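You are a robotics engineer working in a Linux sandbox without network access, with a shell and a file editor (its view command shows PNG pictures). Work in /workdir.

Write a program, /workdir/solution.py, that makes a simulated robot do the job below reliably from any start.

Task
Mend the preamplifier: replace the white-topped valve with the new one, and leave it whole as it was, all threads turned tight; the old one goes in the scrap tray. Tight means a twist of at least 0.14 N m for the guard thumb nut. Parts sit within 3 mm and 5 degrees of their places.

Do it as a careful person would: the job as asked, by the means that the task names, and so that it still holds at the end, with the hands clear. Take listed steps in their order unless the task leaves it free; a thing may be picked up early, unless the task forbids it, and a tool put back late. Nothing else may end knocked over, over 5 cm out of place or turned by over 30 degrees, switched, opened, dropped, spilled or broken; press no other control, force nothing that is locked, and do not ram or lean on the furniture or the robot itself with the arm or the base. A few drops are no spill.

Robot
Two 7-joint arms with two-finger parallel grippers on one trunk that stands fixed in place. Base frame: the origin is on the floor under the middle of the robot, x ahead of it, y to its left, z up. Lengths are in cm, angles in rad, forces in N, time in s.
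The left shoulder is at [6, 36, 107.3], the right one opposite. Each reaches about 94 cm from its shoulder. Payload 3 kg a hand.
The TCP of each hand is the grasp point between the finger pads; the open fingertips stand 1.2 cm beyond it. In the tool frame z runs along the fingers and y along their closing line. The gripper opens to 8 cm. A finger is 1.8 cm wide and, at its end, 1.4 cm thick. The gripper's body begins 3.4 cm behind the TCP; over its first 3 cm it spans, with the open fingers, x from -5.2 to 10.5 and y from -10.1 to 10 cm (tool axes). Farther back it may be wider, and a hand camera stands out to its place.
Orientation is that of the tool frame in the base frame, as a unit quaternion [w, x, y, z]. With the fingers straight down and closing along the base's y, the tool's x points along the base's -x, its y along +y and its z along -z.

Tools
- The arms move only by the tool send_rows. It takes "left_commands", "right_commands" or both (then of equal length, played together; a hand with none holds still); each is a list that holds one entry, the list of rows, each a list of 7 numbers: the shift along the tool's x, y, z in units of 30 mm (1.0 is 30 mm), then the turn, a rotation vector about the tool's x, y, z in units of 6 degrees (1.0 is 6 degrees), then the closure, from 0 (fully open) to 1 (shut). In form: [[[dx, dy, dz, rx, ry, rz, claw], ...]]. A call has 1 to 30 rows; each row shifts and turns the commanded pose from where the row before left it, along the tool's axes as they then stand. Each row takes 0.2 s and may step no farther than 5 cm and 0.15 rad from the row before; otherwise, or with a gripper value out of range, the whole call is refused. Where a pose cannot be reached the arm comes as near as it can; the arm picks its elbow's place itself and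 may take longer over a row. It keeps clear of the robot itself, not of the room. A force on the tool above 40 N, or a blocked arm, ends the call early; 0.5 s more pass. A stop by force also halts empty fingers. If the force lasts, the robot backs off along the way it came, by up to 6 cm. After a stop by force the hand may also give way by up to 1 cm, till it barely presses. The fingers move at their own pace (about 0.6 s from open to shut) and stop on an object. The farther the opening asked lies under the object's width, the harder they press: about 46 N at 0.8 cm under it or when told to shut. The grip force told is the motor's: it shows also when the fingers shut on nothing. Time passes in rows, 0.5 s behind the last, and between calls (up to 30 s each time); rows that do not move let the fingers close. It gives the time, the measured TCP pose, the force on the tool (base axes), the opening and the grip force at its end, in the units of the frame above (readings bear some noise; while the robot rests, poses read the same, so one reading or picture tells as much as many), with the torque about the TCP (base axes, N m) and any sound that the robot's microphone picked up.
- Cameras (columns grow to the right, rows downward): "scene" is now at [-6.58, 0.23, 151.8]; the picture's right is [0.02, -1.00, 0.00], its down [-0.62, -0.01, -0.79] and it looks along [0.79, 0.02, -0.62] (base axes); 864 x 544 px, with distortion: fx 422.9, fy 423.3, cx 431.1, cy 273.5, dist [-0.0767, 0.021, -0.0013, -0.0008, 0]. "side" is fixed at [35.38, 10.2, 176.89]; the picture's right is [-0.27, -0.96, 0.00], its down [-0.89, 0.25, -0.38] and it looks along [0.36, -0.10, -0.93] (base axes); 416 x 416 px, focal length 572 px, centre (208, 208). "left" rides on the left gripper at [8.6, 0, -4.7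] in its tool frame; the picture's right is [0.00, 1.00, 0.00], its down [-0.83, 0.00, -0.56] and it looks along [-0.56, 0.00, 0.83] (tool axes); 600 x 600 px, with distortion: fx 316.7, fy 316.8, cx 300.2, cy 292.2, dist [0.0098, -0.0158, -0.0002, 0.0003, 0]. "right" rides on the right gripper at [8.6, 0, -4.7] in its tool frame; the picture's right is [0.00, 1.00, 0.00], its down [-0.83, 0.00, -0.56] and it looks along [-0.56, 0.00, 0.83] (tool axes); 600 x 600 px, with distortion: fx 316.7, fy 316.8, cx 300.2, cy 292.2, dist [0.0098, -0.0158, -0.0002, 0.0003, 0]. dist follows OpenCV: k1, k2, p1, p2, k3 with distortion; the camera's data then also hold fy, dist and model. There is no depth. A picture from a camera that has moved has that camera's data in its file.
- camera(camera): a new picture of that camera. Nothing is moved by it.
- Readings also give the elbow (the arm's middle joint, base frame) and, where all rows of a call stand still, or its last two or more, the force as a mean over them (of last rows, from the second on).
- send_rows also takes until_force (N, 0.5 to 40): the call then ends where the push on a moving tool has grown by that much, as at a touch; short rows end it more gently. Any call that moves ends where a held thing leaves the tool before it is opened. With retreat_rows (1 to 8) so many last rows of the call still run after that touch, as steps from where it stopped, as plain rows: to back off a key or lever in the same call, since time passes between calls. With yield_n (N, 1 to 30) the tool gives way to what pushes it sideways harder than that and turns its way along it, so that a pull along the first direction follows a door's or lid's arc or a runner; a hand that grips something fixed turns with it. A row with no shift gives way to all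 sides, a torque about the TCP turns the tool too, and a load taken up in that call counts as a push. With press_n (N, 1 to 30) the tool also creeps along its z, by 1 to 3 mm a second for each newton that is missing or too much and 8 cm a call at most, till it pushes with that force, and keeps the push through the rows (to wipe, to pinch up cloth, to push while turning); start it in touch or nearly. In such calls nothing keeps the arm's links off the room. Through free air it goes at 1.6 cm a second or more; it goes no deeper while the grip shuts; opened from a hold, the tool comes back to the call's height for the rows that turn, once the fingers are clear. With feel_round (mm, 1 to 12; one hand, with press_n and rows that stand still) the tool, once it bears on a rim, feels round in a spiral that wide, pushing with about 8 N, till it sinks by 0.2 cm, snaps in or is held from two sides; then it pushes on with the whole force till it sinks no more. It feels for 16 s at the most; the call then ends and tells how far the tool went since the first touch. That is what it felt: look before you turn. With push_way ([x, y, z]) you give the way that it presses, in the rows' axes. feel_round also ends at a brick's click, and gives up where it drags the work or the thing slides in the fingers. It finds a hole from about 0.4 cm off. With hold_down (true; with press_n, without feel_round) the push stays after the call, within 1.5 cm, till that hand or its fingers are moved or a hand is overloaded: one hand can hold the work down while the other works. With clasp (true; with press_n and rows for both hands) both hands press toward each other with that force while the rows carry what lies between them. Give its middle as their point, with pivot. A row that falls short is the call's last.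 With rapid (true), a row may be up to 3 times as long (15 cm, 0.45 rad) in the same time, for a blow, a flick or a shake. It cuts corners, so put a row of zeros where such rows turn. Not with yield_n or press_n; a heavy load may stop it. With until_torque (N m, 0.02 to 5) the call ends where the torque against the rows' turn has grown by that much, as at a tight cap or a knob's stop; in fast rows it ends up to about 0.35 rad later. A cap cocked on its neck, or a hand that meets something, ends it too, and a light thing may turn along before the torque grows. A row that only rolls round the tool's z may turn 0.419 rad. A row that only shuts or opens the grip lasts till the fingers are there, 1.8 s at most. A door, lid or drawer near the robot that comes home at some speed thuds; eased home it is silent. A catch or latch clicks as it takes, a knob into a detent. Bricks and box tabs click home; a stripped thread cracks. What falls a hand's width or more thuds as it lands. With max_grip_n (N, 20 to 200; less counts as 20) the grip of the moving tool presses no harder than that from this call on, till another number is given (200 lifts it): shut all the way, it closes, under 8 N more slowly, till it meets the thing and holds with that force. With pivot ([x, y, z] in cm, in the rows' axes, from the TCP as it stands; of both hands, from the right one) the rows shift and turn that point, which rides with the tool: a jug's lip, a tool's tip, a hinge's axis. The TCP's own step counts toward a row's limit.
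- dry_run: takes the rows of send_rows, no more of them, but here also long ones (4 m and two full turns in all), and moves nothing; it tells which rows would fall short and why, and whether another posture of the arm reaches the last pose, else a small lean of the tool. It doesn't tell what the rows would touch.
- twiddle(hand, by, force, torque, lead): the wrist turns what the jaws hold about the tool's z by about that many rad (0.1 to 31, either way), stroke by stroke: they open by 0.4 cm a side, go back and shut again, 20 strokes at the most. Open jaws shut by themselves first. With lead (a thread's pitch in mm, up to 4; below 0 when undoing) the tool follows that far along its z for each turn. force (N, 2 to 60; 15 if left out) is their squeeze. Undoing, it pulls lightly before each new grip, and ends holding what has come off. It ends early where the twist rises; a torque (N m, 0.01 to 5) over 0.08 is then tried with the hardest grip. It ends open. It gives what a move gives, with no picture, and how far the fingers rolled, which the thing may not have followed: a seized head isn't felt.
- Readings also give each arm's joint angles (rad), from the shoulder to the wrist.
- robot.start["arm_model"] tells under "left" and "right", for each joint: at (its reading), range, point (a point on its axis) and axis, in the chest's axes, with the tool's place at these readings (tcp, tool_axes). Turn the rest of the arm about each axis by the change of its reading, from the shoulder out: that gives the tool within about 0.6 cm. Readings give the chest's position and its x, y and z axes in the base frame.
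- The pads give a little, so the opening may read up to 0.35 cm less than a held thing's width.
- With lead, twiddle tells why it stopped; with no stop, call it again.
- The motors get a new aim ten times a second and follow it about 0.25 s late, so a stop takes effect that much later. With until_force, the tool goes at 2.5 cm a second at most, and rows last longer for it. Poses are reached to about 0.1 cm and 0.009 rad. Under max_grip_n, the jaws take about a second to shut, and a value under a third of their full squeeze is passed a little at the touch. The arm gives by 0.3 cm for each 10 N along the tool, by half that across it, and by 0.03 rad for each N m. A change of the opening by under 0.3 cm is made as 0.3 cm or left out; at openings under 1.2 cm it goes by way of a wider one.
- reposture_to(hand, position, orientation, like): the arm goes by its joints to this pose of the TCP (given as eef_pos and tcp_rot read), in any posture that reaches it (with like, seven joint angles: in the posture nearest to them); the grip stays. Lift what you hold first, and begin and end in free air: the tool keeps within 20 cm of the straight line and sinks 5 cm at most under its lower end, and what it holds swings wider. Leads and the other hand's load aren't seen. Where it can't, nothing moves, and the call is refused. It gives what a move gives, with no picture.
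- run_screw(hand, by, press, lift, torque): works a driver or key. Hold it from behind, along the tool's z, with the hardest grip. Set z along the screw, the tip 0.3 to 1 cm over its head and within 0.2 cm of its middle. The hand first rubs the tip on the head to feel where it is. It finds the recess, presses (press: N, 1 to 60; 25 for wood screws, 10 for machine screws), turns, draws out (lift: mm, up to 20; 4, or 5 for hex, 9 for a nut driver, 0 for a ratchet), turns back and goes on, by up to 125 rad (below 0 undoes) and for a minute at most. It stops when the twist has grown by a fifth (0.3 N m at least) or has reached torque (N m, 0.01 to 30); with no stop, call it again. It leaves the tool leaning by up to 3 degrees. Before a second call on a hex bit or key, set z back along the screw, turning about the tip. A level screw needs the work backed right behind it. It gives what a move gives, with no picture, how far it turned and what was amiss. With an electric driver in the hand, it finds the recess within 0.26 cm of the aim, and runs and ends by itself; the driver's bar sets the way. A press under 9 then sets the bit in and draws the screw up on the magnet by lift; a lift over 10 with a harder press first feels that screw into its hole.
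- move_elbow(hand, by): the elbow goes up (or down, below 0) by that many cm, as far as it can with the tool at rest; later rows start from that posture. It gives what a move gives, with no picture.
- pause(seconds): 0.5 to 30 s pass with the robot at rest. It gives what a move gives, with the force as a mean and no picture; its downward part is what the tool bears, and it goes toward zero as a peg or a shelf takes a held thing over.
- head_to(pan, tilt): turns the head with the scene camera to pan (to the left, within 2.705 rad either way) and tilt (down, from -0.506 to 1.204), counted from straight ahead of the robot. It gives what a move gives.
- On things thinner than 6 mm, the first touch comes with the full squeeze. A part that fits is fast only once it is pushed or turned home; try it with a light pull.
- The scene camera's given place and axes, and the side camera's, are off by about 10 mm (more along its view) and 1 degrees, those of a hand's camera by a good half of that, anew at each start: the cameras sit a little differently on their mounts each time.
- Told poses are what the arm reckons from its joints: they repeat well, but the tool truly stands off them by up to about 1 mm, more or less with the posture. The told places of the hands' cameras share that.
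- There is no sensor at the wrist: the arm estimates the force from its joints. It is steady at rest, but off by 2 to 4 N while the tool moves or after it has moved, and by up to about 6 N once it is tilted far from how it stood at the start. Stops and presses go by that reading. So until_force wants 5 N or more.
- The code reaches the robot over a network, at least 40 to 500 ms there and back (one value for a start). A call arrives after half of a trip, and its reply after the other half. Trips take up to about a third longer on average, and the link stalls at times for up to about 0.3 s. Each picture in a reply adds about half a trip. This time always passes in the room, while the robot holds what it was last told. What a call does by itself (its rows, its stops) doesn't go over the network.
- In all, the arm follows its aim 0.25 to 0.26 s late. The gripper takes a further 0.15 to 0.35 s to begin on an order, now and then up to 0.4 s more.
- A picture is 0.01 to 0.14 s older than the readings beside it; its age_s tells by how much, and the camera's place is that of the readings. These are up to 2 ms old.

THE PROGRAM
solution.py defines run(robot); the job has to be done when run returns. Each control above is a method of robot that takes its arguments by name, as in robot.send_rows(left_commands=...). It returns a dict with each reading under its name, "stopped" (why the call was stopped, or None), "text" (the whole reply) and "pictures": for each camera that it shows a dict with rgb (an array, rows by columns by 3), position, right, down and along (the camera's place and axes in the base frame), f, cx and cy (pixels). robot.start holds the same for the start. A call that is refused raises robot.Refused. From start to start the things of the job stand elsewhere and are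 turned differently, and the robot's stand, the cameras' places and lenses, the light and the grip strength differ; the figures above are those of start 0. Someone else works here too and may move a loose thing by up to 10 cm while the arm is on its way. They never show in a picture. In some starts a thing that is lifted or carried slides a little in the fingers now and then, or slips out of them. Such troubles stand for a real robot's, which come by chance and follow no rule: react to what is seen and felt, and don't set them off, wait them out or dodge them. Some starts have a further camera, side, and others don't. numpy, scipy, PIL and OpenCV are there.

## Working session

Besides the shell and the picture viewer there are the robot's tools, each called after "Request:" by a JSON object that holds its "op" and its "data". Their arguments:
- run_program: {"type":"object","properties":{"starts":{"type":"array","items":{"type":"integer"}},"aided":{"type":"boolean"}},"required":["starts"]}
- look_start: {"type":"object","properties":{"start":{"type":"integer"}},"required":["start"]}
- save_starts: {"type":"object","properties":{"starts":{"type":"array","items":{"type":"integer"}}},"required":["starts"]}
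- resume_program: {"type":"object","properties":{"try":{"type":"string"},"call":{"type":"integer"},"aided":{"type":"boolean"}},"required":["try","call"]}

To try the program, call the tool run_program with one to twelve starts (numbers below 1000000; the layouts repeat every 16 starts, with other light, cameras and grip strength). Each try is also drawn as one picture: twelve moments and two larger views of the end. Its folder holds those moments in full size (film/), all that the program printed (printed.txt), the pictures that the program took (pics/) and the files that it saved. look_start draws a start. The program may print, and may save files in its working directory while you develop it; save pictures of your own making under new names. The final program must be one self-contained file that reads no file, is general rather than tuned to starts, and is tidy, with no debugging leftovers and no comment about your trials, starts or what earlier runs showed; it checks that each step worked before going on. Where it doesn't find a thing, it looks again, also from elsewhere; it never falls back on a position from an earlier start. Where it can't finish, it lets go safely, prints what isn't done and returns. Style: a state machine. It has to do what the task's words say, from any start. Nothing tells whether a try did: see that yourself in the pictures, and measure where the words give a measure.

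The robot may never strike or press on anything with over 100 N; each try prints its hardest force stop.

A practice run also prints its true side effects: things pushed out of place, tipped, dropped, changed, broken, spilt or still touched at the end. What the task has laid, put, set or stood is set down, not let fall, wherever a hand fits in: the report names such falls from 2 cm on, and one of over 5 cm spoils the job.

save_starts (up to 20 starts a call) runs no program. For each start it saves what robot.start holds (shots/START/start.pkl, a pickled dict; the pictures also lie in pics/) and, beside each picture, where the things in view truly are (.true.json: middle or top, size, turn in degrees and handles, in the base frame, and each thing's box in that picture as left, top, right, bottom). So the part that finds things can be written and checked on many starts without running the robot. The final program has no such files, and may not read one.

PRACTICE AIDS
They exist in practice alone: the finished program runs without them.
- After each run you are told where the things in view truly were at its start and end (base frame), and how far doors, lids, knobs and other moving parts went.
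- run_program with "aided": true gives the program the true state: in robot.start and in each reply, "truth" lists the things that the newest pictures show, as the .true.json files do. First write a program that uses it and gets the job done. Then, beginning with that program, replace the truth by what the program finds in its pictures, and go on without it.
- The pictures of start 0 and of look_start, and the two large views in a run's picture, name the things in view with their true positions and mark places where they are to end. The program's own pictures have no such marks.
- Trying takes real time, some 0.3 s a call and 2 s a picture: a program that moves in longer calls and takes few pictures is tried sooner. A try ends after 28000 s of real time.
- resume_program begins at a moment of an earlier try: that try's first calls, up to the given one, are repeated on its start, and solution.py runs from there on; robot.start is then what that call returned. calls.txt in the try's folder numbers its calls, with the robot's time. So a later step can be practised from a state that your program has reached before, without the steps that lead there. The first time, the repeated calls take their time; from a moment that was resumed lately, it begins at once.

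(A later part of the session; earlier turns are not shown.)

Request:
{"op": "run_program", "data": {"starts": [87,88,89,90,91,92,93,94,95,96,97,98], "aided": true}}

```text
start 87: the program ran to its end; ended at 943 s after 279 calls; force stops 6, the hardest at 48 N; side effects: none; picture: runs/040_start87/film.png
truly, at the start (base frame, cm): guard plate middle [66.1, 10.0, 93.9], turned -90.0 degrees; valve middle [65.5, -6.8, 81.5], turned -91.0 degrees; valve shield middle [66.1, 10.0, 88.8], turned -90.0 degrees; guard thumb nut middle [66.1, 15.6, 95.1], turned -90.0 degrees; guard thumb nut middle [66.1, 4.4, 95.1], turned -90.0 degrees; white-topped valve middle [66.1, 10.0, 88.7], turned -90.0 degrees; scrap tray top [74.4, -22.3, 80.4], turned -106.0 degrees; pencil middle [87.3, -18.4, 88.9], turned -29.0 degrees; pen middle [87.6, -21.5, 87.5], turned 29.0 degrees; pen middle [89.9, -22.8, 87.5], turned 91.0 degrees; scrap tray middle [74.4, -22.3, 81.2], turned -106.0 degrees; pencil middle [92.8, -21.6, 88.9], turned 150.0 degrees; marker pen middle [90.3, -18.3, 87.1], turned 17.0 degrees; valve holder middle [63.6, 23.4, 81.0], turned -77.0 degrees; pen middle [92.5, -18.6, 87.5], turned -152.0 degrees; pen pot middle [90.0, -20.0, 84.9], turned -90.0 degrees
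truly, at the end (base frame, cm): guard plate middle [65.0, -10.0, 80.5], turned -95.0 degrees; valve middle [63.7, 23.4, 84.7], turned 77.0 degrees; valve shield middle [63.6, 5.8, 86.8], turned 35.0 degrees; guard thumb nut middle [71.3, -7.1, 80.7], turned -49.0 degrees; guard thumb nut middle [71.5, -4.5, 80.7], turned 151.0 degrees; white-topped valve middle [70.0, -18.4, 81.5], turned -18.0 degrees; scrap tray top [74.4, -22.3, 80.4], turned -106.0 degrees; valve holder middle [63.7, 23.4, 81.0], turned -77.0 degrees
truly, parts that move: top sideboard drawer slides from 0 (shut) to 308 (open) mm: 0 at the start, 0 to 0 on the way, 0 at the end
e off the shield: the left arm fell short by 2.0 cm and 2 degrees
Trying to take off the shield: the left arm fell short by 1.5 cm and 1 degrees
Trying to put the old valve in the scrap tray: the left hand met something on its way
Trying to put the old valve in the scrap tray: the left arm was stopped: stopped in row 16 (left hand): the force on the tool passed its limit at 40 N (the readings are from after the stop); the commanded pose is now the measured one
Trying to put the old valve in the scrap tray: the left arm was stopped: stopped in row 16 (left hand): the force on the tool passed its limit at 40 N (the readings are from after the stop); the commanded pose is now the measured one
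Trying to put the old valve in the scrap tray: the left hand met something on its way
Trying to put the old valve in the scrap tray: injected drop
Trying to put the old valve in the scrap tray: the left arm fell short by 2.0 cm and 2 degrees
Trying to put the old valve in the scrap tray: the left arm was stopped: stopped in row 9 (left hand): the force on the tool passed its limit at 48 N (the readings are from after the stop); the commanded pose is now the measured one
Trying to put the old valve in the scrap tray: the left arm fell short by 1.9 cm and 1 degrees
Trying to put the old valve in the scrap tray: the left arm was stopped: stopped in row 3 (left hand): the force on the tool passed its limit at 44 N (the readings are from after the stop); the commanded pose is now the measured one
Trying to put the old valve in the scrap tray: the left arm fell short by 1.6 cm and 1 degrees
Trying to put the old valve in the scrap tray: the left arm fell short by 1.4 cm and 2 degrees
Trying to put the old valve in the scrap tray: the left arm fell short by 2.1 cm and 1 degrees
Trying to put the old valve in the scrap tray: the left arm was stopped: stopped in row 7 (left hand): the force on the tool passed its limit at 46 N (the readings are from after the stop); the commanded pose is now the measured one
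Trying to put the old valve in the scrap tray: the left arm fell short by 2.0 cm and 1 degrees
Trying to put the old valve in the scrap tray: the left arm was stopped: stopped in row 5 (left hand): the force on the tool passed its limit at 46 N (the readings are from after the stop); the commanded pose is now the measured one
Not done: put the old valve in the scrap tray; fit the new valve; put the shield back; put the guard plate back; tighten the thumb nuts; check the work

start 88: the program ran to its end; ended at 1087 s after 318 calls; force stops 0; side effects: none; picture: runs/040_start88/film.png
truly, at the start (base frame, cm): guard plate middle [76.1, 15.0, 93.9], turned -90.0 degrees; valve middle [77.5, 40.3, 81.5], turned 158.0 degrees; valve shield middle [76.1, 15.0, 88.8], turned -90.0 degrees; guard thumb nut middle [76.1, 20.6, 95.1], turned -90.0 degrees; guard thumb nut middle [76.1, 9.4, 95.1], turned -90.0 degrees; white-topped valve middle [76.1, 15.0, 88.7], turned -90.0 degrees; scrap tray top [78.3, -19.1, 80.4], turned -95.0 degrees; scrap tray middle [78.3, -19.1, 81.2], turned -95.0 degrees; pencil middle [97.3, -13.4, 88.9], turned -29.0 degrees; pen middle [97.6, -16.5, 87.5], turned 29.0 degrees; pen middle [99.9, -17.8, 87.5], turned 91.0 degrees; valve preamplifier middle [77.3, 15.0, 87.7], turned -90.0 degrees
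truly, at the end (base frame, cm): guard plate middle [76.4, 47.1, 80.5], turned 0.0 degrees; valve middle [76.1, 15.0, 88.7], turned -90.0 degrees; valve shield middle [80.4, 53.6, 82.0], turned 0.0 degrees; guard thumb nut middle [74.4, 39.0, 80.7], turned 147.0 degrees; guard thumb nut middle [74.4, -0.8, 80.7], turned 95.0 degrees; white-topped valve middle [78.1, -19.6, 81.9], turned 173.0 degrees; scrap tray top [78.3, -19.1, 80.4], turned -95.0 degrees
truly, parts that move: top sideboard drawer slides from 0 (shut) to 308 (open) mm: 0 at the start, 0 to 0 on the way, 0 at the end; left sideboard door turns from 0 (shut) to 108 (open) degrees: 0 at the start, 0 to 0 on the way, 0 at the end
Trying to stand the new valve in the holder: injected drop
Trying to take off the shield: injected drop
Trying to put the shield back: the shield can't be reached
Trying to put the shield back: the shield can't be reached
Trying to put the shield back: the shield can't be reached
Trying to put the shield back: the shield can't be reached
Trying to put the shield back: the shield can't be reached
Trying to put the shield back: the shield can't be reached
Trying to put the shield back: the shield can't be reached
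Trying to put the shield back: the shield can't be reached
Trying to put the shield back: the shield can't be reached
Trying to put the shield back: the shield can't be reached
Trying to put the shield back: the shield can't be reached
Trying to put the shield back: the shield can't be reached
Trying to put the shield back: the shield can't be reached
Trying to put the shield back: the shield can't be reached
Trying to put the shield back: the shield can't be reached
Not done: put the shield back; put the guard plate back; tighten the thumb nuts; check the work

start 89: the program ran to its end; ended at 1050 s after 302 calls; force stops 0; side effects: none; picture: runs/040_start89/film.png
truly, at the start (base frame, cm): guard plate middle [71.1, 0.0, 93.9], turned -90.0 degrees; valve middle [72.3, 26.4, 81.5], turned 35.0 degrees; valve shield middle [71.1, 0.0, 88.8], turned -90.0 degrees; guard thumb nut middle [71.1, 5.6, 95.1], turned -90.0 degrees; guard thumb nut middle [71.1, -5.6, 95.1], turned -90.0 degrees; white-topped valve middle [71.1, 0.0, 88.7], turned -90.0 degrees; scrap tray top [72.6, -24.3, 80.4], turned -127.0 degrees; valve holder middle [73.6, 13.5, 81.0], turned -111.0 degrees; fern middle [88.0, 38.0, 91.9], turned -90.0 degrees; scrap tray middle [72.6, -24.3, 81.2], turned -127.0 degrees; valve preamplifier middle [72.3, 0.0, 87.7], turned -90.0 degrees
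truly, at the end (base frame, cm): guard plate middle [71.5, 32.0, 80.5], turned 0.0 degrees; valve middle [71.0, 0.0, 88.7], turned -90.0 degrees; valve shield middle [80.2, 8.4, 82.0], turned -154.0 degrees; guard thumb nut middle [71.4, 24.0, 80.7], turned 132.0 degrees; guard thumb nut middle [79.4, -38.0, 80.7], turned 162.0 degrees; white-topped valve middle [72.8, -24.4, 81.9], turned 139.0 degrees; scrap tray top [72.6, -24.3, 80.4], turned -127.0 degrees
truly, parts that move: top sideboard drawer slides from 0 (shut) to 308 (open) mm: 0 at the start, 0 to 0 on the way, 0 at the end; left sideboard door turns from 0 (shut) to 108 (open) degrees: 0 at the start, 0 to 0 on the way, 0 at the end
Trying to take off the shield: injected drop
Trying to put the shield back: the shield can't be reached
Trying to put the shield back: the shield can't be reached
Trying to put the shield back: the shield can't be reached
Trying to put the shield back: the shield can't be reached
Trying to put the shield back: the shield can't be reached
Trying to put the shield back: the shield can't be reached
Trying to put the shield back: the shield can't be reached
Trying to put the shield back: the shield can't be reached
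Trying to put the shield back: the shield can't be reached
Trying to put the shield back: the shield can't be reached
Trying to put the shield back: the shield can't be reached
Trying to put the shield back: the shield can't be reached
Trying to put the shield back: the shield can't be reached
Trying to put the shield back: the shield can't be reached
Trying to put the shield back: the shield can't be reached
Not done: put the shield back; put the guard plate back; tighten the thumb nuts; check the work

start 90: the program ran to its end; ended at 2168 s after 784 calls; force stops 1, the hardest at 40 N; side effects: none; picture: runs/040_start90/film.png
truly, at the start (base frame, cm): guard plate middle [71.1, 10.0, 93.9], turned -90.0 degrees; valve middle [67.6, 26.2, 81.5], turned -55.0 degrees; valve shield middle [71.1, 10.0, 88.8], turned -90.0 degrees; guard thumb nut middle [71.1, 15.6, 95.1], turned -90.0 degrees; guard thumb nut middle [71.1, 4.4, 95.1], turned -90.0 degrees; white-topped valve middle [71.1, 10.0, 88.7], turned -90.0 degrees; scrap tray top [79.2, -18.2, 80.4], turned -88.0 degrees; valve holder middle [72.7, 25.1, 81.0], turned -57.0 degrees; pencil middle [92.3, -18.4, 88.9], turned -29.0 degrees; valve preamplifier middle [72.3, 10.0, 87.7], turned -90.0 degrees; scrap tray middle [79.2, -18.2, 81.2], turned -88.0 degrees; pen middle [92.6, -21.5, 87.5], turned 29.0 degrees
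truly, at the end (base frame, cm): guard plate middle [71.2, 10.1, 93.9], turned 89.0 degrees; valve middle [71.2, 10.0, 88.7], turned -90.0 degrees; valve shield middle [71.2, 10.0, 88.8], turned -108.0 degrees; guard thumb nut middle [71.2, 15.6, 95.1], turned 148.0 degrees; guard thumb nut middle [71.1, 4.4, 95.1], turned -78.0 degrees; white-topped valve middle [78.4, -18.9, 81.9], turned -145.0 degrees; scrap tray top [79.2, -18.6, 80.4], turned -90.0 degrees
truly, parts that move: top sideboard drawer slides from 0 (shut) to 308 (open) mm: 0 at the start, 0 to 0 on the way, 0 at the end; left sideboard door turns from 0 (shut) to 108 (open) degrees: 0 at the start, 0 to 0 on the way, 0 at the end
Trying to stand the new valve in the holder: the left hand met something on its way
Trying to stand the new valve in the holder: the left hand met something on its way
Trying to put the old valve in the scrap tray: injected drop
Trying to put the old valve in the scrap tray: the old valve had to be drawn out
Trying to fit the new valve: injected drop
Trying to stand the new valve in the holder: the new valve had to be drawn out
Trying to stand the new valve in the holder: the right hand met something on its way
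Trying to stand the new valve in the holder: the left arm was stopped: stopped in row 3 (left hand): the held thing left the tool; the commanded pose is now the measured one
Trying to put the shield back: injected drop
Trying to put the shield back: the shield had to be laid down anew
Trying to put the guard plate back: injected drop
Trying to put the guard plate back: the guard plate had to be drawn out
Trying to put the guard plate back: the guard plate had to be drawn out
Trying to put the guard plate back: the guard plate had to be drawn out
Trying to put the guard plate back: the guard plate had to be laid down anew
Trying to tighten the thumb nuts: the right arm was stopped: stopped in row 7 (right hand): the held thing left the tool; the commanded pose is now the measured one
Trying to tighten the thumb nuts: injected drop
Trying to tighten the thumb nuts: the left nut had to be laid down anew
Trying to tighten the thumb nuts: the left nut had to be laid down anew
Trying to tighten the thumb nuts: not where it was: the left nut
The preamplifier is mended.

start 91: the program ran to its end; ended at 1711 s after 546 calls; force stops 2, the hardest at 48 N; side effects: fern was pushed out of place; picture: runs/040_start91/film.png
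truly, at the start (base frame, cm): guard plate middle [61.1, 15.0, 93.9], turned -90.0 degrees; valve middle [57.0, 34.7, 81.5], turned -49.0 degrees; valve shield middle [61.1, 15.0, 88.8], turned -90.0 degrees; guard thumb nut middle [61.1, 20.6, 95.1], turned -90.0 degrees; guard thumb nut middle [61.1, 9.4, 95.1], turned -90.0 degrees; white-topped valve middle [61.1, 15.0, 88.7], turned -90.0 degrees; scrap tray top [64.0, -20.1, 80.4], turned -67.0 degrees; pencil middle [82.3, -13.4, 88.9], turned -29.0 degrees; valve holder middle [65.8, 31.7, 81.0], turned -103.0 degrees; pen middle [82.6, -16.5, 87.5], turned 29.0 degrees; scrap tray middle [64.0, -20.1, 81.2], turned -67.0 degrees; fern middle [78.0, 53.0, 91.9], turned -90.0 degrees; pen middle [84.9, -17.8, 87.5], turned 91.0 degrees; marker pen middle [85.3, -13.3, 87.1], turned 17.0 degrees; pencil middle [87.8, -16.6, 88.9], turned 150.0 degrees; pen middle [87.5, -13.6, 87.5], turned -152.0 degrees
truly, at the end (base frame, cm): guard plate middle [63.5, 27.2, 80.5], turned -18.0 degrees; valve middle [61.1, 15.0, 88.7], turned -90.0 degrees; valve shield middle [70.2, 11.4, 83.6], turned 1.0 degrees; guard thumb nut middle [59.3, 40.0, 80.7], turned -51.0 degrees; guard thumb nut middle [61.3, -4.0, 80.7], turned 158.0 degrees; white-topped valve middle [64.2, -20.3, 81.9], turned -159.0 degrees; scrap tray top [64.0, -20.1, 80.4], turned -67.0 degrees; valve holder middle [65.8, 31.7, 81.0], turned -104.0 degrees; valve preamplifier middle [62.2, 15.0, 87.7], turned -90.0 degrees; scrap tray middle [64.0, -20.1, 81.2], turned -67.0 degrees
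truly, parts that move: top sideboard drawer slides from 0 (shut) to 308 (open) mm: 0 at the start, 0 to 0 on the way, 0 at the end; left sideboard door turns from 0 (shut) to 108 (open) degrees: 0 at the start, 0 to 0 on the way, 0 at the end
Trying to find the parts: the preamplifier is not in sight
Trying to find the parts: the preamplifier is not in sight
Trying to find the parts: the preamplifier is not in sight
Trying to find the parts: the preamplifier is not in sight
Trying to find the parts: the preamplifier is not in sight
Trying to stand the new valve in the holder: the holder can't be reached with that grip
Trying to take off the guard plate: injected drop
Trying to take off the shield: injected drop
Trying to put the shield back: injected drop
Trying to put the shield back: not to be found: the shield
Trying to put the shield back: not to be found: the shield
Trying to put the shield back: not to be found: the shield
Trying to put the shield back: not to be found: the shield
Trying to put the shield back: not to be found: the shield
Trying to put the shield back: not to be found: the shield
Trying to put the shield back: not to be found: the shield
Trying to put the shield back: not to be found: the shield
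Trying to put the shield back: the left arm was stopped: stopped in row 11 (left hand): the force on the tool passed its limit at 43 N (the readings are from after the stop); the commanded pose is now the measured one
Trying to put the shield back: the left arm fell short by 1.1 cm and 0 degrees
Trying to put the shield back: the left arm fell short by 1.7 cm and 1 degrees
Trying to put the shield back: the left arm was stopped: stopped in row 20 (left hand): the force on the tool passed its limit at 48 N (the readings are from after the stop); the commanded pose is now the measured one
Trying to put the shield back: not to be found: the shield
Trying to put the shield back: not to be found: the shield
Not done: put the shield back; put the guard plate back; tighten the thumb nuts; check the work

start 92: the program ran to its end; ended at 1425 s after 422 calls; force stops 0; side effects: none; picture: runs/040_start92/film.png
truly, at the start (base frame, cm): guard plate middle [76.1, 10.0, 93.9], turned -90.0 degrees; valve middle [74.8, 32.5, 81.5], turned -104.0 degrees; valve shield middle [76.1, 10.0, 88.8], turned -90.0 degrees; guard thumb nut middle [76.1, 15.6, 95.1], turned -90.0 degrees; guard thumb nut middle [76.1, 4.4, 95.1], turned -90.0 degrees; white-topped valve middle [76.1, 10.0, 88.7], turned -90.0 degrees; scrap tray top [75.9, -13.8, 80.4], turned -89.0 degrees; scrap tray middle [75.9, -13.8, 81.2], turned -89.0 degrees
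truly, at the end (base frame, cm): guard plate middle [75.8, 10.0, 93.9], turned -91.0 degrees; valve middle [75.9, 10.0, 88.7], turned -90.0 degrees; valve shield middle [75.9, 10.0, 88.8], turned -150.0 degrees; guard thumb nut middle [76.0, 15.6, 95.1], turned 118.0 degrees; guard thumb nut middle [75.8, 4.4, 95.1], turned -135.0 degrees; white-topped valve middle [75.4, -13.1, 81.9], turned 179.0 degrees; scrap tray top [75.9, -13.8, 80.4], turned -89.0 degrees
truly, parts that move: top sideboard drawer slides from 0 (shut) to 308 (open) mm: 0 at the start, 0 to 0 on the way, 0 at the end; left sideboard door turns from 0 (shut) to 108 (open) degrees: 0 at the start, 0 to 0 on the way, 0 at the end
Trying to undo the thumb nuts: injected drop
Trying to take off the guard plate: injected drop
Trying to take off the shield: injected drop
Trying to take off the shield: the shield can't be reached
Trying to take off the shield: the shield had to be drawn out
Trying to put the shield back: the shield had to be laid down anew
Trying to put the guard plate back: the guard plate had to be laid down anew
Trying to tighten the thumb nuts: injected drop
The preamplifier is mended.

start 93: the program ran to its end; ended at 675 s after 155 calls; force stops 0; side effects: amp dead on the floor; amp dead was dropped, not set down; picture: runs/040_start93/film.png
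truly, at the start (base frame, cm): guard plate middle [71.1, 15.0, 93.9], turned -90.0 degrees; valve middle [69.2, 39.5, 81.5], turned 82.0 degrees; valve shield middle [71.1, 15.0, 88.8], turned -90.0 degrees; guard thumb nut middle [71.1, 20.6, 95.1], turned -90.0 degrees; guard thumb nut middle [71.1, 9.4, 95.1], turned -90.0 degrees; white-topped valve middle [71.1, 15.0, 88.7], turned -90.0 degrees; scrap tray top [73.6, -19.8, 80.4], turned -57.0 degrees; scrap tray middle [73.6, -19.8, 81.2], turned -57.0 degrees; pencil middle [92.3, -13.4, 88.9], turned -29.0 degrees; pen middle [92.6, -16.5, 87.5], turned 29.0 degrees; pen middle [94.9, -17.8, 87.5], turned 91.0 degrees; pencil middle [97.8, -16.6, 88.9], turned 150.0 degrees; marker pen middle [95.3, -13.3, 87.1], turned 17.0 degrees; pen middle [97.5, -13.6, 87.5], turned -152.0 degrees
truly, at the end (base frame, cm): guard plate middle [70.2, 57.7, 80.5], turned 1.0 degrees; valve middle [75.6, 31.6, 84.7], turned 122.0 degrees; valve shield middle [69.3, -6.4, 84.3], turned -84.0 degrees; guard thumb nut middle [69.4, 44.0, 80.7], turned 132.0 degrees; guard thumb nut middle [69.4, 0.0, 80.7], turned -48.0 degrees; white-topped valve middle [29.8, -44.9, 1.5], turned 57.0 degrees; scrap tray top [73.6, -19.8, 80.4], turned -57.0 degrees; scrap tray middle [73.6, -19.8, 81.2], turned -57.0 degrees; pencil middle [92.3, -13.4, 88.9], turned -29.0 degrees; pen middle [92.6, -16.5, 87.5], turned 29.0 degrees; valve preamplifier middle [72.2, 15.0, 87.7], turned -90.0 degrees; marker pen middle [95.3, -13.3, 87.1], turned 17.0 degrees; pen middle [94.9, -17.8, 87.5], turned 91.0 degrees; pen pot middle [95.0, -15.0, 84.9], turned -90.0 degrees; pen middle [97.5, -13.6, 87.5], turned -152.0 degrees; top sideboard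 drawer middle [77.2, -3.0, 63.0], slid to -0.0 (shut 0.0, open 30.8)
truly, parts that move: top sideboard drawer slides from 0 (shut) to 308 (open) mm: 0 at the start, 0 to 0 on the way, -0 at the end; left sideboard door turns from 0 (shut) to 108 (open) degrees: 0 at the start, 0 to 0 on the way, 0 at the end
Trying to take off the guard plate: injected drop
Trying to put the old valve in the scrap tray: injected drop
GONE

start 94: the program ran to its end; ended at 1010 s after 338 calls; force stops 0; side effects: none; picture: runs/040_start94/film.png
truly, at the start (base frame, cm): guard plate middle [71.1, 5.0, 93.9], turned -90.0 degrees; valve middle [66.9, 29.1, 81.5], turned -103.0 degrees; valve shield middle [71.1, 5.0, 88.8], turned -90.0 degrees; guard thumb nut middle [71.1, 10.6, 95.1], turned -90.0 degrees; guard thumb nut middle [71.1, -0.6, 95.1], turned -90.0 degrees; white-topped valve middle [71.1, 5.0, 88.7], turned -90.0 degrees; scrap tray top [70.6, -17.0, 80.4], turned -94.0 degrees; valve holder middle [71.5, 19.1, 81.0], turned -114.0 degrees; fern middle [88.0, 43.0, 91.9], turned -90.0 degrees; scrap tray middle [70.6, -17.0, 81.2], turned -94.0 degrees; valve preamplifier middle [72.3, 5.0, 87.7], turned -90.0 degrees
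truly, at the end (base frame, cm): guard plate middle [72.3, 41.8, 80.5], turned -38.0 degrees; valve middle [79.7, 21.3, 81.5], turned 176.0 degrees; valve shield middle [75.2, 26.1, 84.3], turned -30.0 degrees; guard thumb nut middle [72.8, 35.3, 80.7], turned -57.0 degrees; guard thumb nut middle [69.4, 28.0, 80.7], turned 132.0 degrees; white-topped valve middle [70.2, -17.6, 81.9], turned -6.0 degrees; scrap tray top [70.6, -16.9, 80.4], turned -94.0 degrees
truly, parts that move: top sideboard drawer slides from 0 (shut) to 308 (open) mm: 0 at the start, 0 to 0 on the way, 0 at the end; left sideboard door turns from 0 (shut) to 108 (open) degrees: 0 at the start, 0 to 0 on the way, 0 at the end
Trying to take off the guard plate: injected drop
Trying to take off the guard plate: the guard plate had to be drawn out
Trying to put the old valve in the scrap tray: injected drop
Trying to put the old valve in the scrap tray: the old valve had to be drawn out
Trying to fit the new valve: injected drop
Trying to stand the new valve in the holder: the new valve can't be reached
Trying to stand the new valve in the holder: the new valve can't be reached
Trying to stand the new valve in the holder: the new valve can't be reached
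Trying to stand the new valve in the holder: the new valve can't be reached
Trying to stand the new valve in the holder: the new valve can't be reached
Trying to stand the new valve in the holder: the new valve can't be reached
Trying to stand the new valve in the holder: the new valve can't be reached
Trying to stand the new valve in the holder: the new valve can't be reached
Trying to stand the new valve in the holder: the new valve can't be reached
Trying to stand the new valve in the holder: the new valve can't be reached
Trying to stand the new valve in the holder: the new valve can't be reached
Trying to stand the new valve in the holder: the new valve can't be reached
Trying to stand the new valve in the holder: the new valve can't be reached
Trying to stand the new valve in the holder: the new valve can't be reached
Not done: stand the new valve in the holder; undo the thumb nuts; take off the guard plate; take off the shield; put the old valve in the scrap tray; fit the new valve; put the shield back; put the guard plate back; tighten the thumb nuts; check the work

start 95: the program ran to its end; ended at 1196 s after 388 calls; force stops 0; side effects: amp dead was dropped, not set down; picture: runs/040_start95/film.png
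truly, at the start (base frame, cm): guard plate middle [76.1, 5.0, 93.9], turned -90.0 degrees; valve middle [83.9, 19.6, 81.5], turned -57.0 degrees; valve shield middle [76.1, 5.0, 88.8], turned -90.0 degrees; guard thumb nut middle [76.1, 10.6, 95.1], turned -90.0 degrees; guard thumb nut middle [76.1, -0.6, 95.1], turned -90.0 degrees; white-topped valve middle [76.1, 5.0, 88.7], turned -90.0 degrees; scrap tray top [75.3, -17.0, 80.4], turned -91.0 degrees; scrap tray middle [75.3, -17.0, 81.2], turned -91.0 degrees; valve holder middle [76.0, 23.2, 81.0], turned -96.0 degrees; pencil middle [97.3, -23.4, 88.9], turned -29.0 degrees
truly, at the end (base frame, cm): guard plate middle [76.1, 5.1, 93.9], turned -90.0 degrees; valve middle [76.1, 5.0, 88.7], turned -89.0 degrees; valve shield middle [76.1, 5.0, 88.8], turned -83.0 degrees; guard thumb nut middle [76.3, 34.0, 80.7], turned -27.0 degrees; guard thumb nut middle [78.7, -4.1, 80.7], turned 178.0 degrees; white-topped valve middle [75.2, -15.1, 81.9], turned 140.0 degrees; scrap tray top [75.3, -16.9, 80.4], turned -92.0 degrees
truly, parts that move: top sideboard drawer slides from 0 (shut) to 308 (open) mm: 0 at the start, 0 to 0 on the way, 0 at the end; left sideboard door turns from 0 (shut) to 108 (open) degrees: 0 at the start, 0 to 0 on the way, 0 at the end
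Trying to put the old valve in the scrap tray: injected drop
Trying to put the shield back: injected drop
Trying to tighten the thumb nuts: injected drop
Trying to tighten the thumb nuts: the right nut can't be reached
Trying to tighten the thumb nuts: the right nut can't be reached
Trying to tighten the thumb nuts: the right nut can't be reached
Trying to tighten the thumb nuts: the right nut can't be reached
Trying to tighten the thumb nuts: the right nut can't be reached
Trying to tighten the thumb nuts: the right nut can't be reached
Trying to tighten the thumb nuts: the right nut can't be reached
Trying to tighten the thumb nuts: the right nut can't be reached
Trying to tighten the thumb nuts: the right nut can't be reached
Trying to tighten the thumb nuts: the right nut can't be reached
Trying to tighten the thumb nuts: the right hand met something on its way
Trying to tighten the thumb nuts: the right nut can't be reached
Trying to tighten the thumb nuts: the right nut can't be reached
Trying to tighten the thumb nuts: the right nut can't be reached
Not done: tighten the thumb nuts; check the work

start 96: the program ran to its end; ended at 1160 s after 344 calls; force stops 0; side effects: none; picture: runs/040_start96/film.png
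truly, at the start (base frame, cm): guard plate middle [76.1, 5.0, 93.9], turned -90.0 degrees; valve middle [73.6, 22.3, 81.5], turned 145.0 degrees; valve shield middle [76.1, 5.0, 88.8], turned -90.0 degrees; guard thumb nut middle [76.1, 10.6, 95.1], turned -90.0 degrees; guard thumb nut middle [76.1, -0.6, 95.1], turned -90.0 degrees; white-topped valve middle [76.1, 5.0, 88.7], turned -90.0 degrees; scrap tray top [77.2, -16.3, 80.4], turned -98.0 degrees; valve holder middle [78.5, 18.8, 81.0], turned -71.0 degrees; valve preamplifier middle [77.3, 5.0, 87.7], turned -90.0 degrees; scrap tray middle [77.2, -16.3, 81.2], turned -98.0 degrees
truly, at the end (base frame, cm): guard plate middle [82.6, 21.9, 80.5], turned -76.0 degrees; valve middle [76.1, 5.0, 88.7], turned -89.0 degrees; valve shield middle [84.9, 20.1, 82.9], turned 10.0 degrees; guard thumb nut middle [74.3, 32.0, 80.7], turned -27.0 degrees; guard thumb nut middle [82.4, -23.2, 80.7], turned 93.0 degrees; white-topped valve middle [77.0, -16.7, 81.9], turned 174.0 degrees; scrap tray top [77.2, -16.3, 80.4], turned -98.0 degrees
truly, parts that move: top sideboard drawer slides from 0 (shut) to 308 (open) mm: 0 at the start, 0 to 0 on the way, 0 at the end; left sideboard door turns from 0 (shut) to 108 (open) degrees: 0 at the start, 0 to 0 on the way, 0 at the end
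Trying to undo the thumb nuts: injected drop
Trying to take off the guard plate: injected drop
Trying to put the shield back: injected drop
Trying to put the shield back: not to be found: the shield
Trying to put the shield back: not to be found: the shield
Trying to put the shield back: not to be found: the shield
Trying to put the shield back: the right hand met something on its way
Trying to put the shield back: the shield can't be reached
Trying to put the shield back: the shield can't be reached
Trying to put the shield back: the shield can't be reached
Trying to put the shield back: the shield can't be reached
Trying to put the shield back: the shield can't be reached
Trying to put the shield back: the shield can't be reached
Trying to put the shield back: the shield can't be reached
Trying to put the shield back: the shield can't be reached
Trying to put the shield back: the shield can't be reached
Trying to put the shield back: the shield can't be reached
Not done: put the shield back; put the guard plate back; tighten the thumb nuts; check the work

start 97: the program ran to its end; ended at 1334 s after 350 calls; force stops 0; side effects: none; picture: runs/040_start97/film.png
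truly, at the start (base frame, cm): guard plate middle [66.1, 20.0, 93.9], turned -90.0 degrees; valve middle [69.1, 39.4, 81.5], turned 94.0 degrees; valve shield middle [66.1, 20.0, 88.8], turned -90.0 degrees; guard thumb nut middle [66.1, 25.6, 95.1], turned -90.0 degrees; guard thumb nut middle [66.1, 14.4, 95.1], turned -90.0 degrees; white-topped valve middle [66.1, 20.0, 88.7], turned -90.0 degrees; scrap tray top [69.1, -13.7, 80.4], turned -62.0 degrees
truly, at the end (base frame, cm): guard plate middle [68.3, 52.1, 80.5], turned 0.0 degrees; valve middle [69.3, 33.7, 84.7], turned 146.0 degrees; valve shield middle [68.9, 16.5, 92.4], turned -90.0 degrees; guard thumb nut middle [66.4, 44.1, 80.7], turned 112.0 degrees; guard thumb nut middle [70.5, 7.5, 80.7], turned 149.0 degrees; white-topped valve middle [66.1, 20.0, 88.7], turned -90.0 degrees; scrap tray top [69.1, -13.7, 80.4], turned -62.0 degrees; valve holder middle [69.3, 33.8, 81.0], turned -123.0 degrees; valve preamplifier middle [67.2, 20.0, 87.7], turned -90.0 degrees
truly, parts that move: top sideboard drawer slides from 0 (shut) to 308 (open) mm: 0 at the start, 0 to 0 on the way, 0 at the end; left sideboard door turns from 0 (shut) to 108 (open) degrees: 0 at the start, 0 to 0 on the way, 0 at the end
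Trying to stand the new valve in the holder: the left hand met something on its way
Trying to undo the thumb nuts: injected drop
Trying to take off the shield: injected drop
Trying to take off the shield: not to be found: the shield
Trying to take off the shield: not to be found: the shield
Trying to take off the shield: not to be found: the shield
Trying to take off the shield: not to be found: the shield
Trying to take off the shield: not to be found: the shield
Trying to take off the shield: not to be found: the shield
Trying to take off the shield: not to be found: the shield
Trying to take off the shield: not to be found: the shield
Trying to take off the shield: not to be found: the shield
Trying to take off the shield: not to be found: the shield
Trying to take off the shield: not to be found: the shield
Trying to take off the shield: not to be found: the shield
Trying to take off the shield: not to be found: the shield
Trying to take off the shield: not to be found: the shield
Not done: take off the shield; put the old valve in the scrap tray; fit the new valve; put the shield back; put the guard plate back; tighten the thumb nuts; check the work

start 98: the program ran to its end; ended at 1182 s after 220 calls; force stops 0; side effects: fern was pushed out of place; picture: runs/040_start98/film.png
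truly, at the start (base frame, cm): guard plate middle [76.1, 5.0, 93.9], turned -90.0 degrees; valve middle [81.5, 25.0, 81.5], turned -130.0 degrees; valve shield middle [76.1, 5.0, 88.8], turned -90.0 degrees; guard thumb nut middle [76.1, 10.6, 95.1], turned -90.0 degrees; guard thumb nut middle [76.1, -0.6, 95.1], turned -90.0 degrees; white-topped valve middle [76.1, 5.0, 88.7], turned -90.0 degrees; scrap tray top [77.5, -22.2, 80.4], turned -76.0 degrees; valve holder middle [74.7, 23.6, 81.0], turned -117.0 degrees; scrap tray middle [77.5, -22.2, 81.2], turned -76.0 degrees
truly, at the end (base frame, cm): guard plate middle [77.3, 47.1, 80.5], turned -58.0 degrees; valve middle [74.6, 23.7, 84.7], turned 98.0 degrees; valve shield middle [78.0, 8.2, 88.7], turned -65.0 degrees; guard thumb nut middle [74.3, 34.1, 80.7], turned 96.0 degrees; guard thumb nut middle [76.3, -38.0, 80.7], turned 172.0 degrees; white-topped valve middle [76.0, 5.0, 88.7], turned -90.0 degrees; scrap tray top [77.5, -22.2, 80.4], turned -76.0 degrees
truly, parts that move: top sideboard drawer slides from 0 (shut) to 308 (open) mm: 0 at the start, 0 to 0 on the way, 0 at the end; left sideboard door turns from 0 (shut) to 108 (open) degrees: 0 at the start, 0 to 0 on the way, 0 at the end
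Trying to take off the guard plate: injected drop
Trying to take off the shield: injected drop
Trying to take off the shield: the left arm has no free way
Trying to take off the shield: the left arm has no free way
Trying to take off the shield: the left arm has no free way
Trying to take off the shield: the left arm has no free way
Trying to take off the shield: the left arm has no free way
Trying to take off the shield: the left arm has no free way
Trying to take off the shield: the left arm has no free way
Trying to take off the shield: the left arm has no free way
Trying to take off the shield: the left arm has no free way
Trying to take off the shield: the left arm has no free way
Trying to take off the shield: the left arm has no free way
Trying to take off the shield: the left arm has no free way
Trying to take off the shield: the left arm has no free way
Trying to take off the shield: the left arm has no free way
Not done: take off the shield; put the old valve in the scrap tray; fit the new valve; put the shield back; put the guard plate back; tighten the thumb nuts; check the work
```

```bash
cd /workdir; ls; ls src dev; wc -l src/*.py; cat dev/inject.txt; cat dev/build.sh; cat dev/lg.sh
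```

```text
__pycache__
dev
pics
runs
shots
solution.py
src
start0
summ.py
dev:
arm_old.py
build.sh
cal.pkl
conf.py
ds.py
exp.py
geo_fit.py
hooks.py
inject.txt
kin.py
lg.sh
lib0.py
mc.py
mcold.py
mk.py
mont.py
off.py
plan.py
replay.py
resume.txt
slides.py
st
sub.py
t_hold.py
things.pkl
v.py
vis.py
x.py
x_drag.py
x_topple.py

src:
00_head.py
10_geometry.py
15_parts.py
20_vision.py
30_arm.py
40_room.py
50_skills.py
60_job.py
    15 src/00_head.py
   237 src/10_geometry.py
   147 src/15_parts.py
   257 src/20_vision.py
   231 src/30_arm.py
   250 src/40_room.py
   593 src/50_skills.py
   560 src/60_job.py
  2290 total
{'nut':0.25,'plate':0.35,'shield':0.35,'valve':0.3}
#!/bin/bash
# build.sh [dev]: concatenates src into solution.py; with "dev" appends the logging hooks
cd /workdir; cat src/*.py > solution.py
if [ "$1" = dev ]; then cat dev/hooks.py >> solution.py; fi
python -m py_compile solution.py
#!/bin/bash
# lg.sh RUN [from_call] [to_call] [v|q|s]: compact log (s = only states, troubles, probes, notes)
for f in $(ls -d /workdir/runs/$1*); do
awk -v a=${2:-0} -v b=${3:-99999} '{n=$1; gsub(/\[/,"",n); if ($1 !~ /^\[/ || (n+0>=a && n+0<=b)) print}' $f/log.txt | if [ "$4" = v ]; then grep -v " camera  \| measure \| hold " | sed -E 's/ q=\[[^]]*\]//; s/ cpu=0\.[0-9]//; s/send_rows/rows/; s/  +/ /g'; elif [ "$4" = q ]; then cat; elif [ "$4" = s ]; then grep -v "^\[[0-9]* [0-9]*s\]     [lr] \| measure \| hold \| choose " | sed -E 's/  +/ /g'; else grep -v "^\[[0-9]* [0-9]*s\]     [lr] " | sed -E 's/  +/ /g; s/ at \[[^]]*\] [-0-9.]*//'; fi | cut -c1-${W:-210}; done
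```

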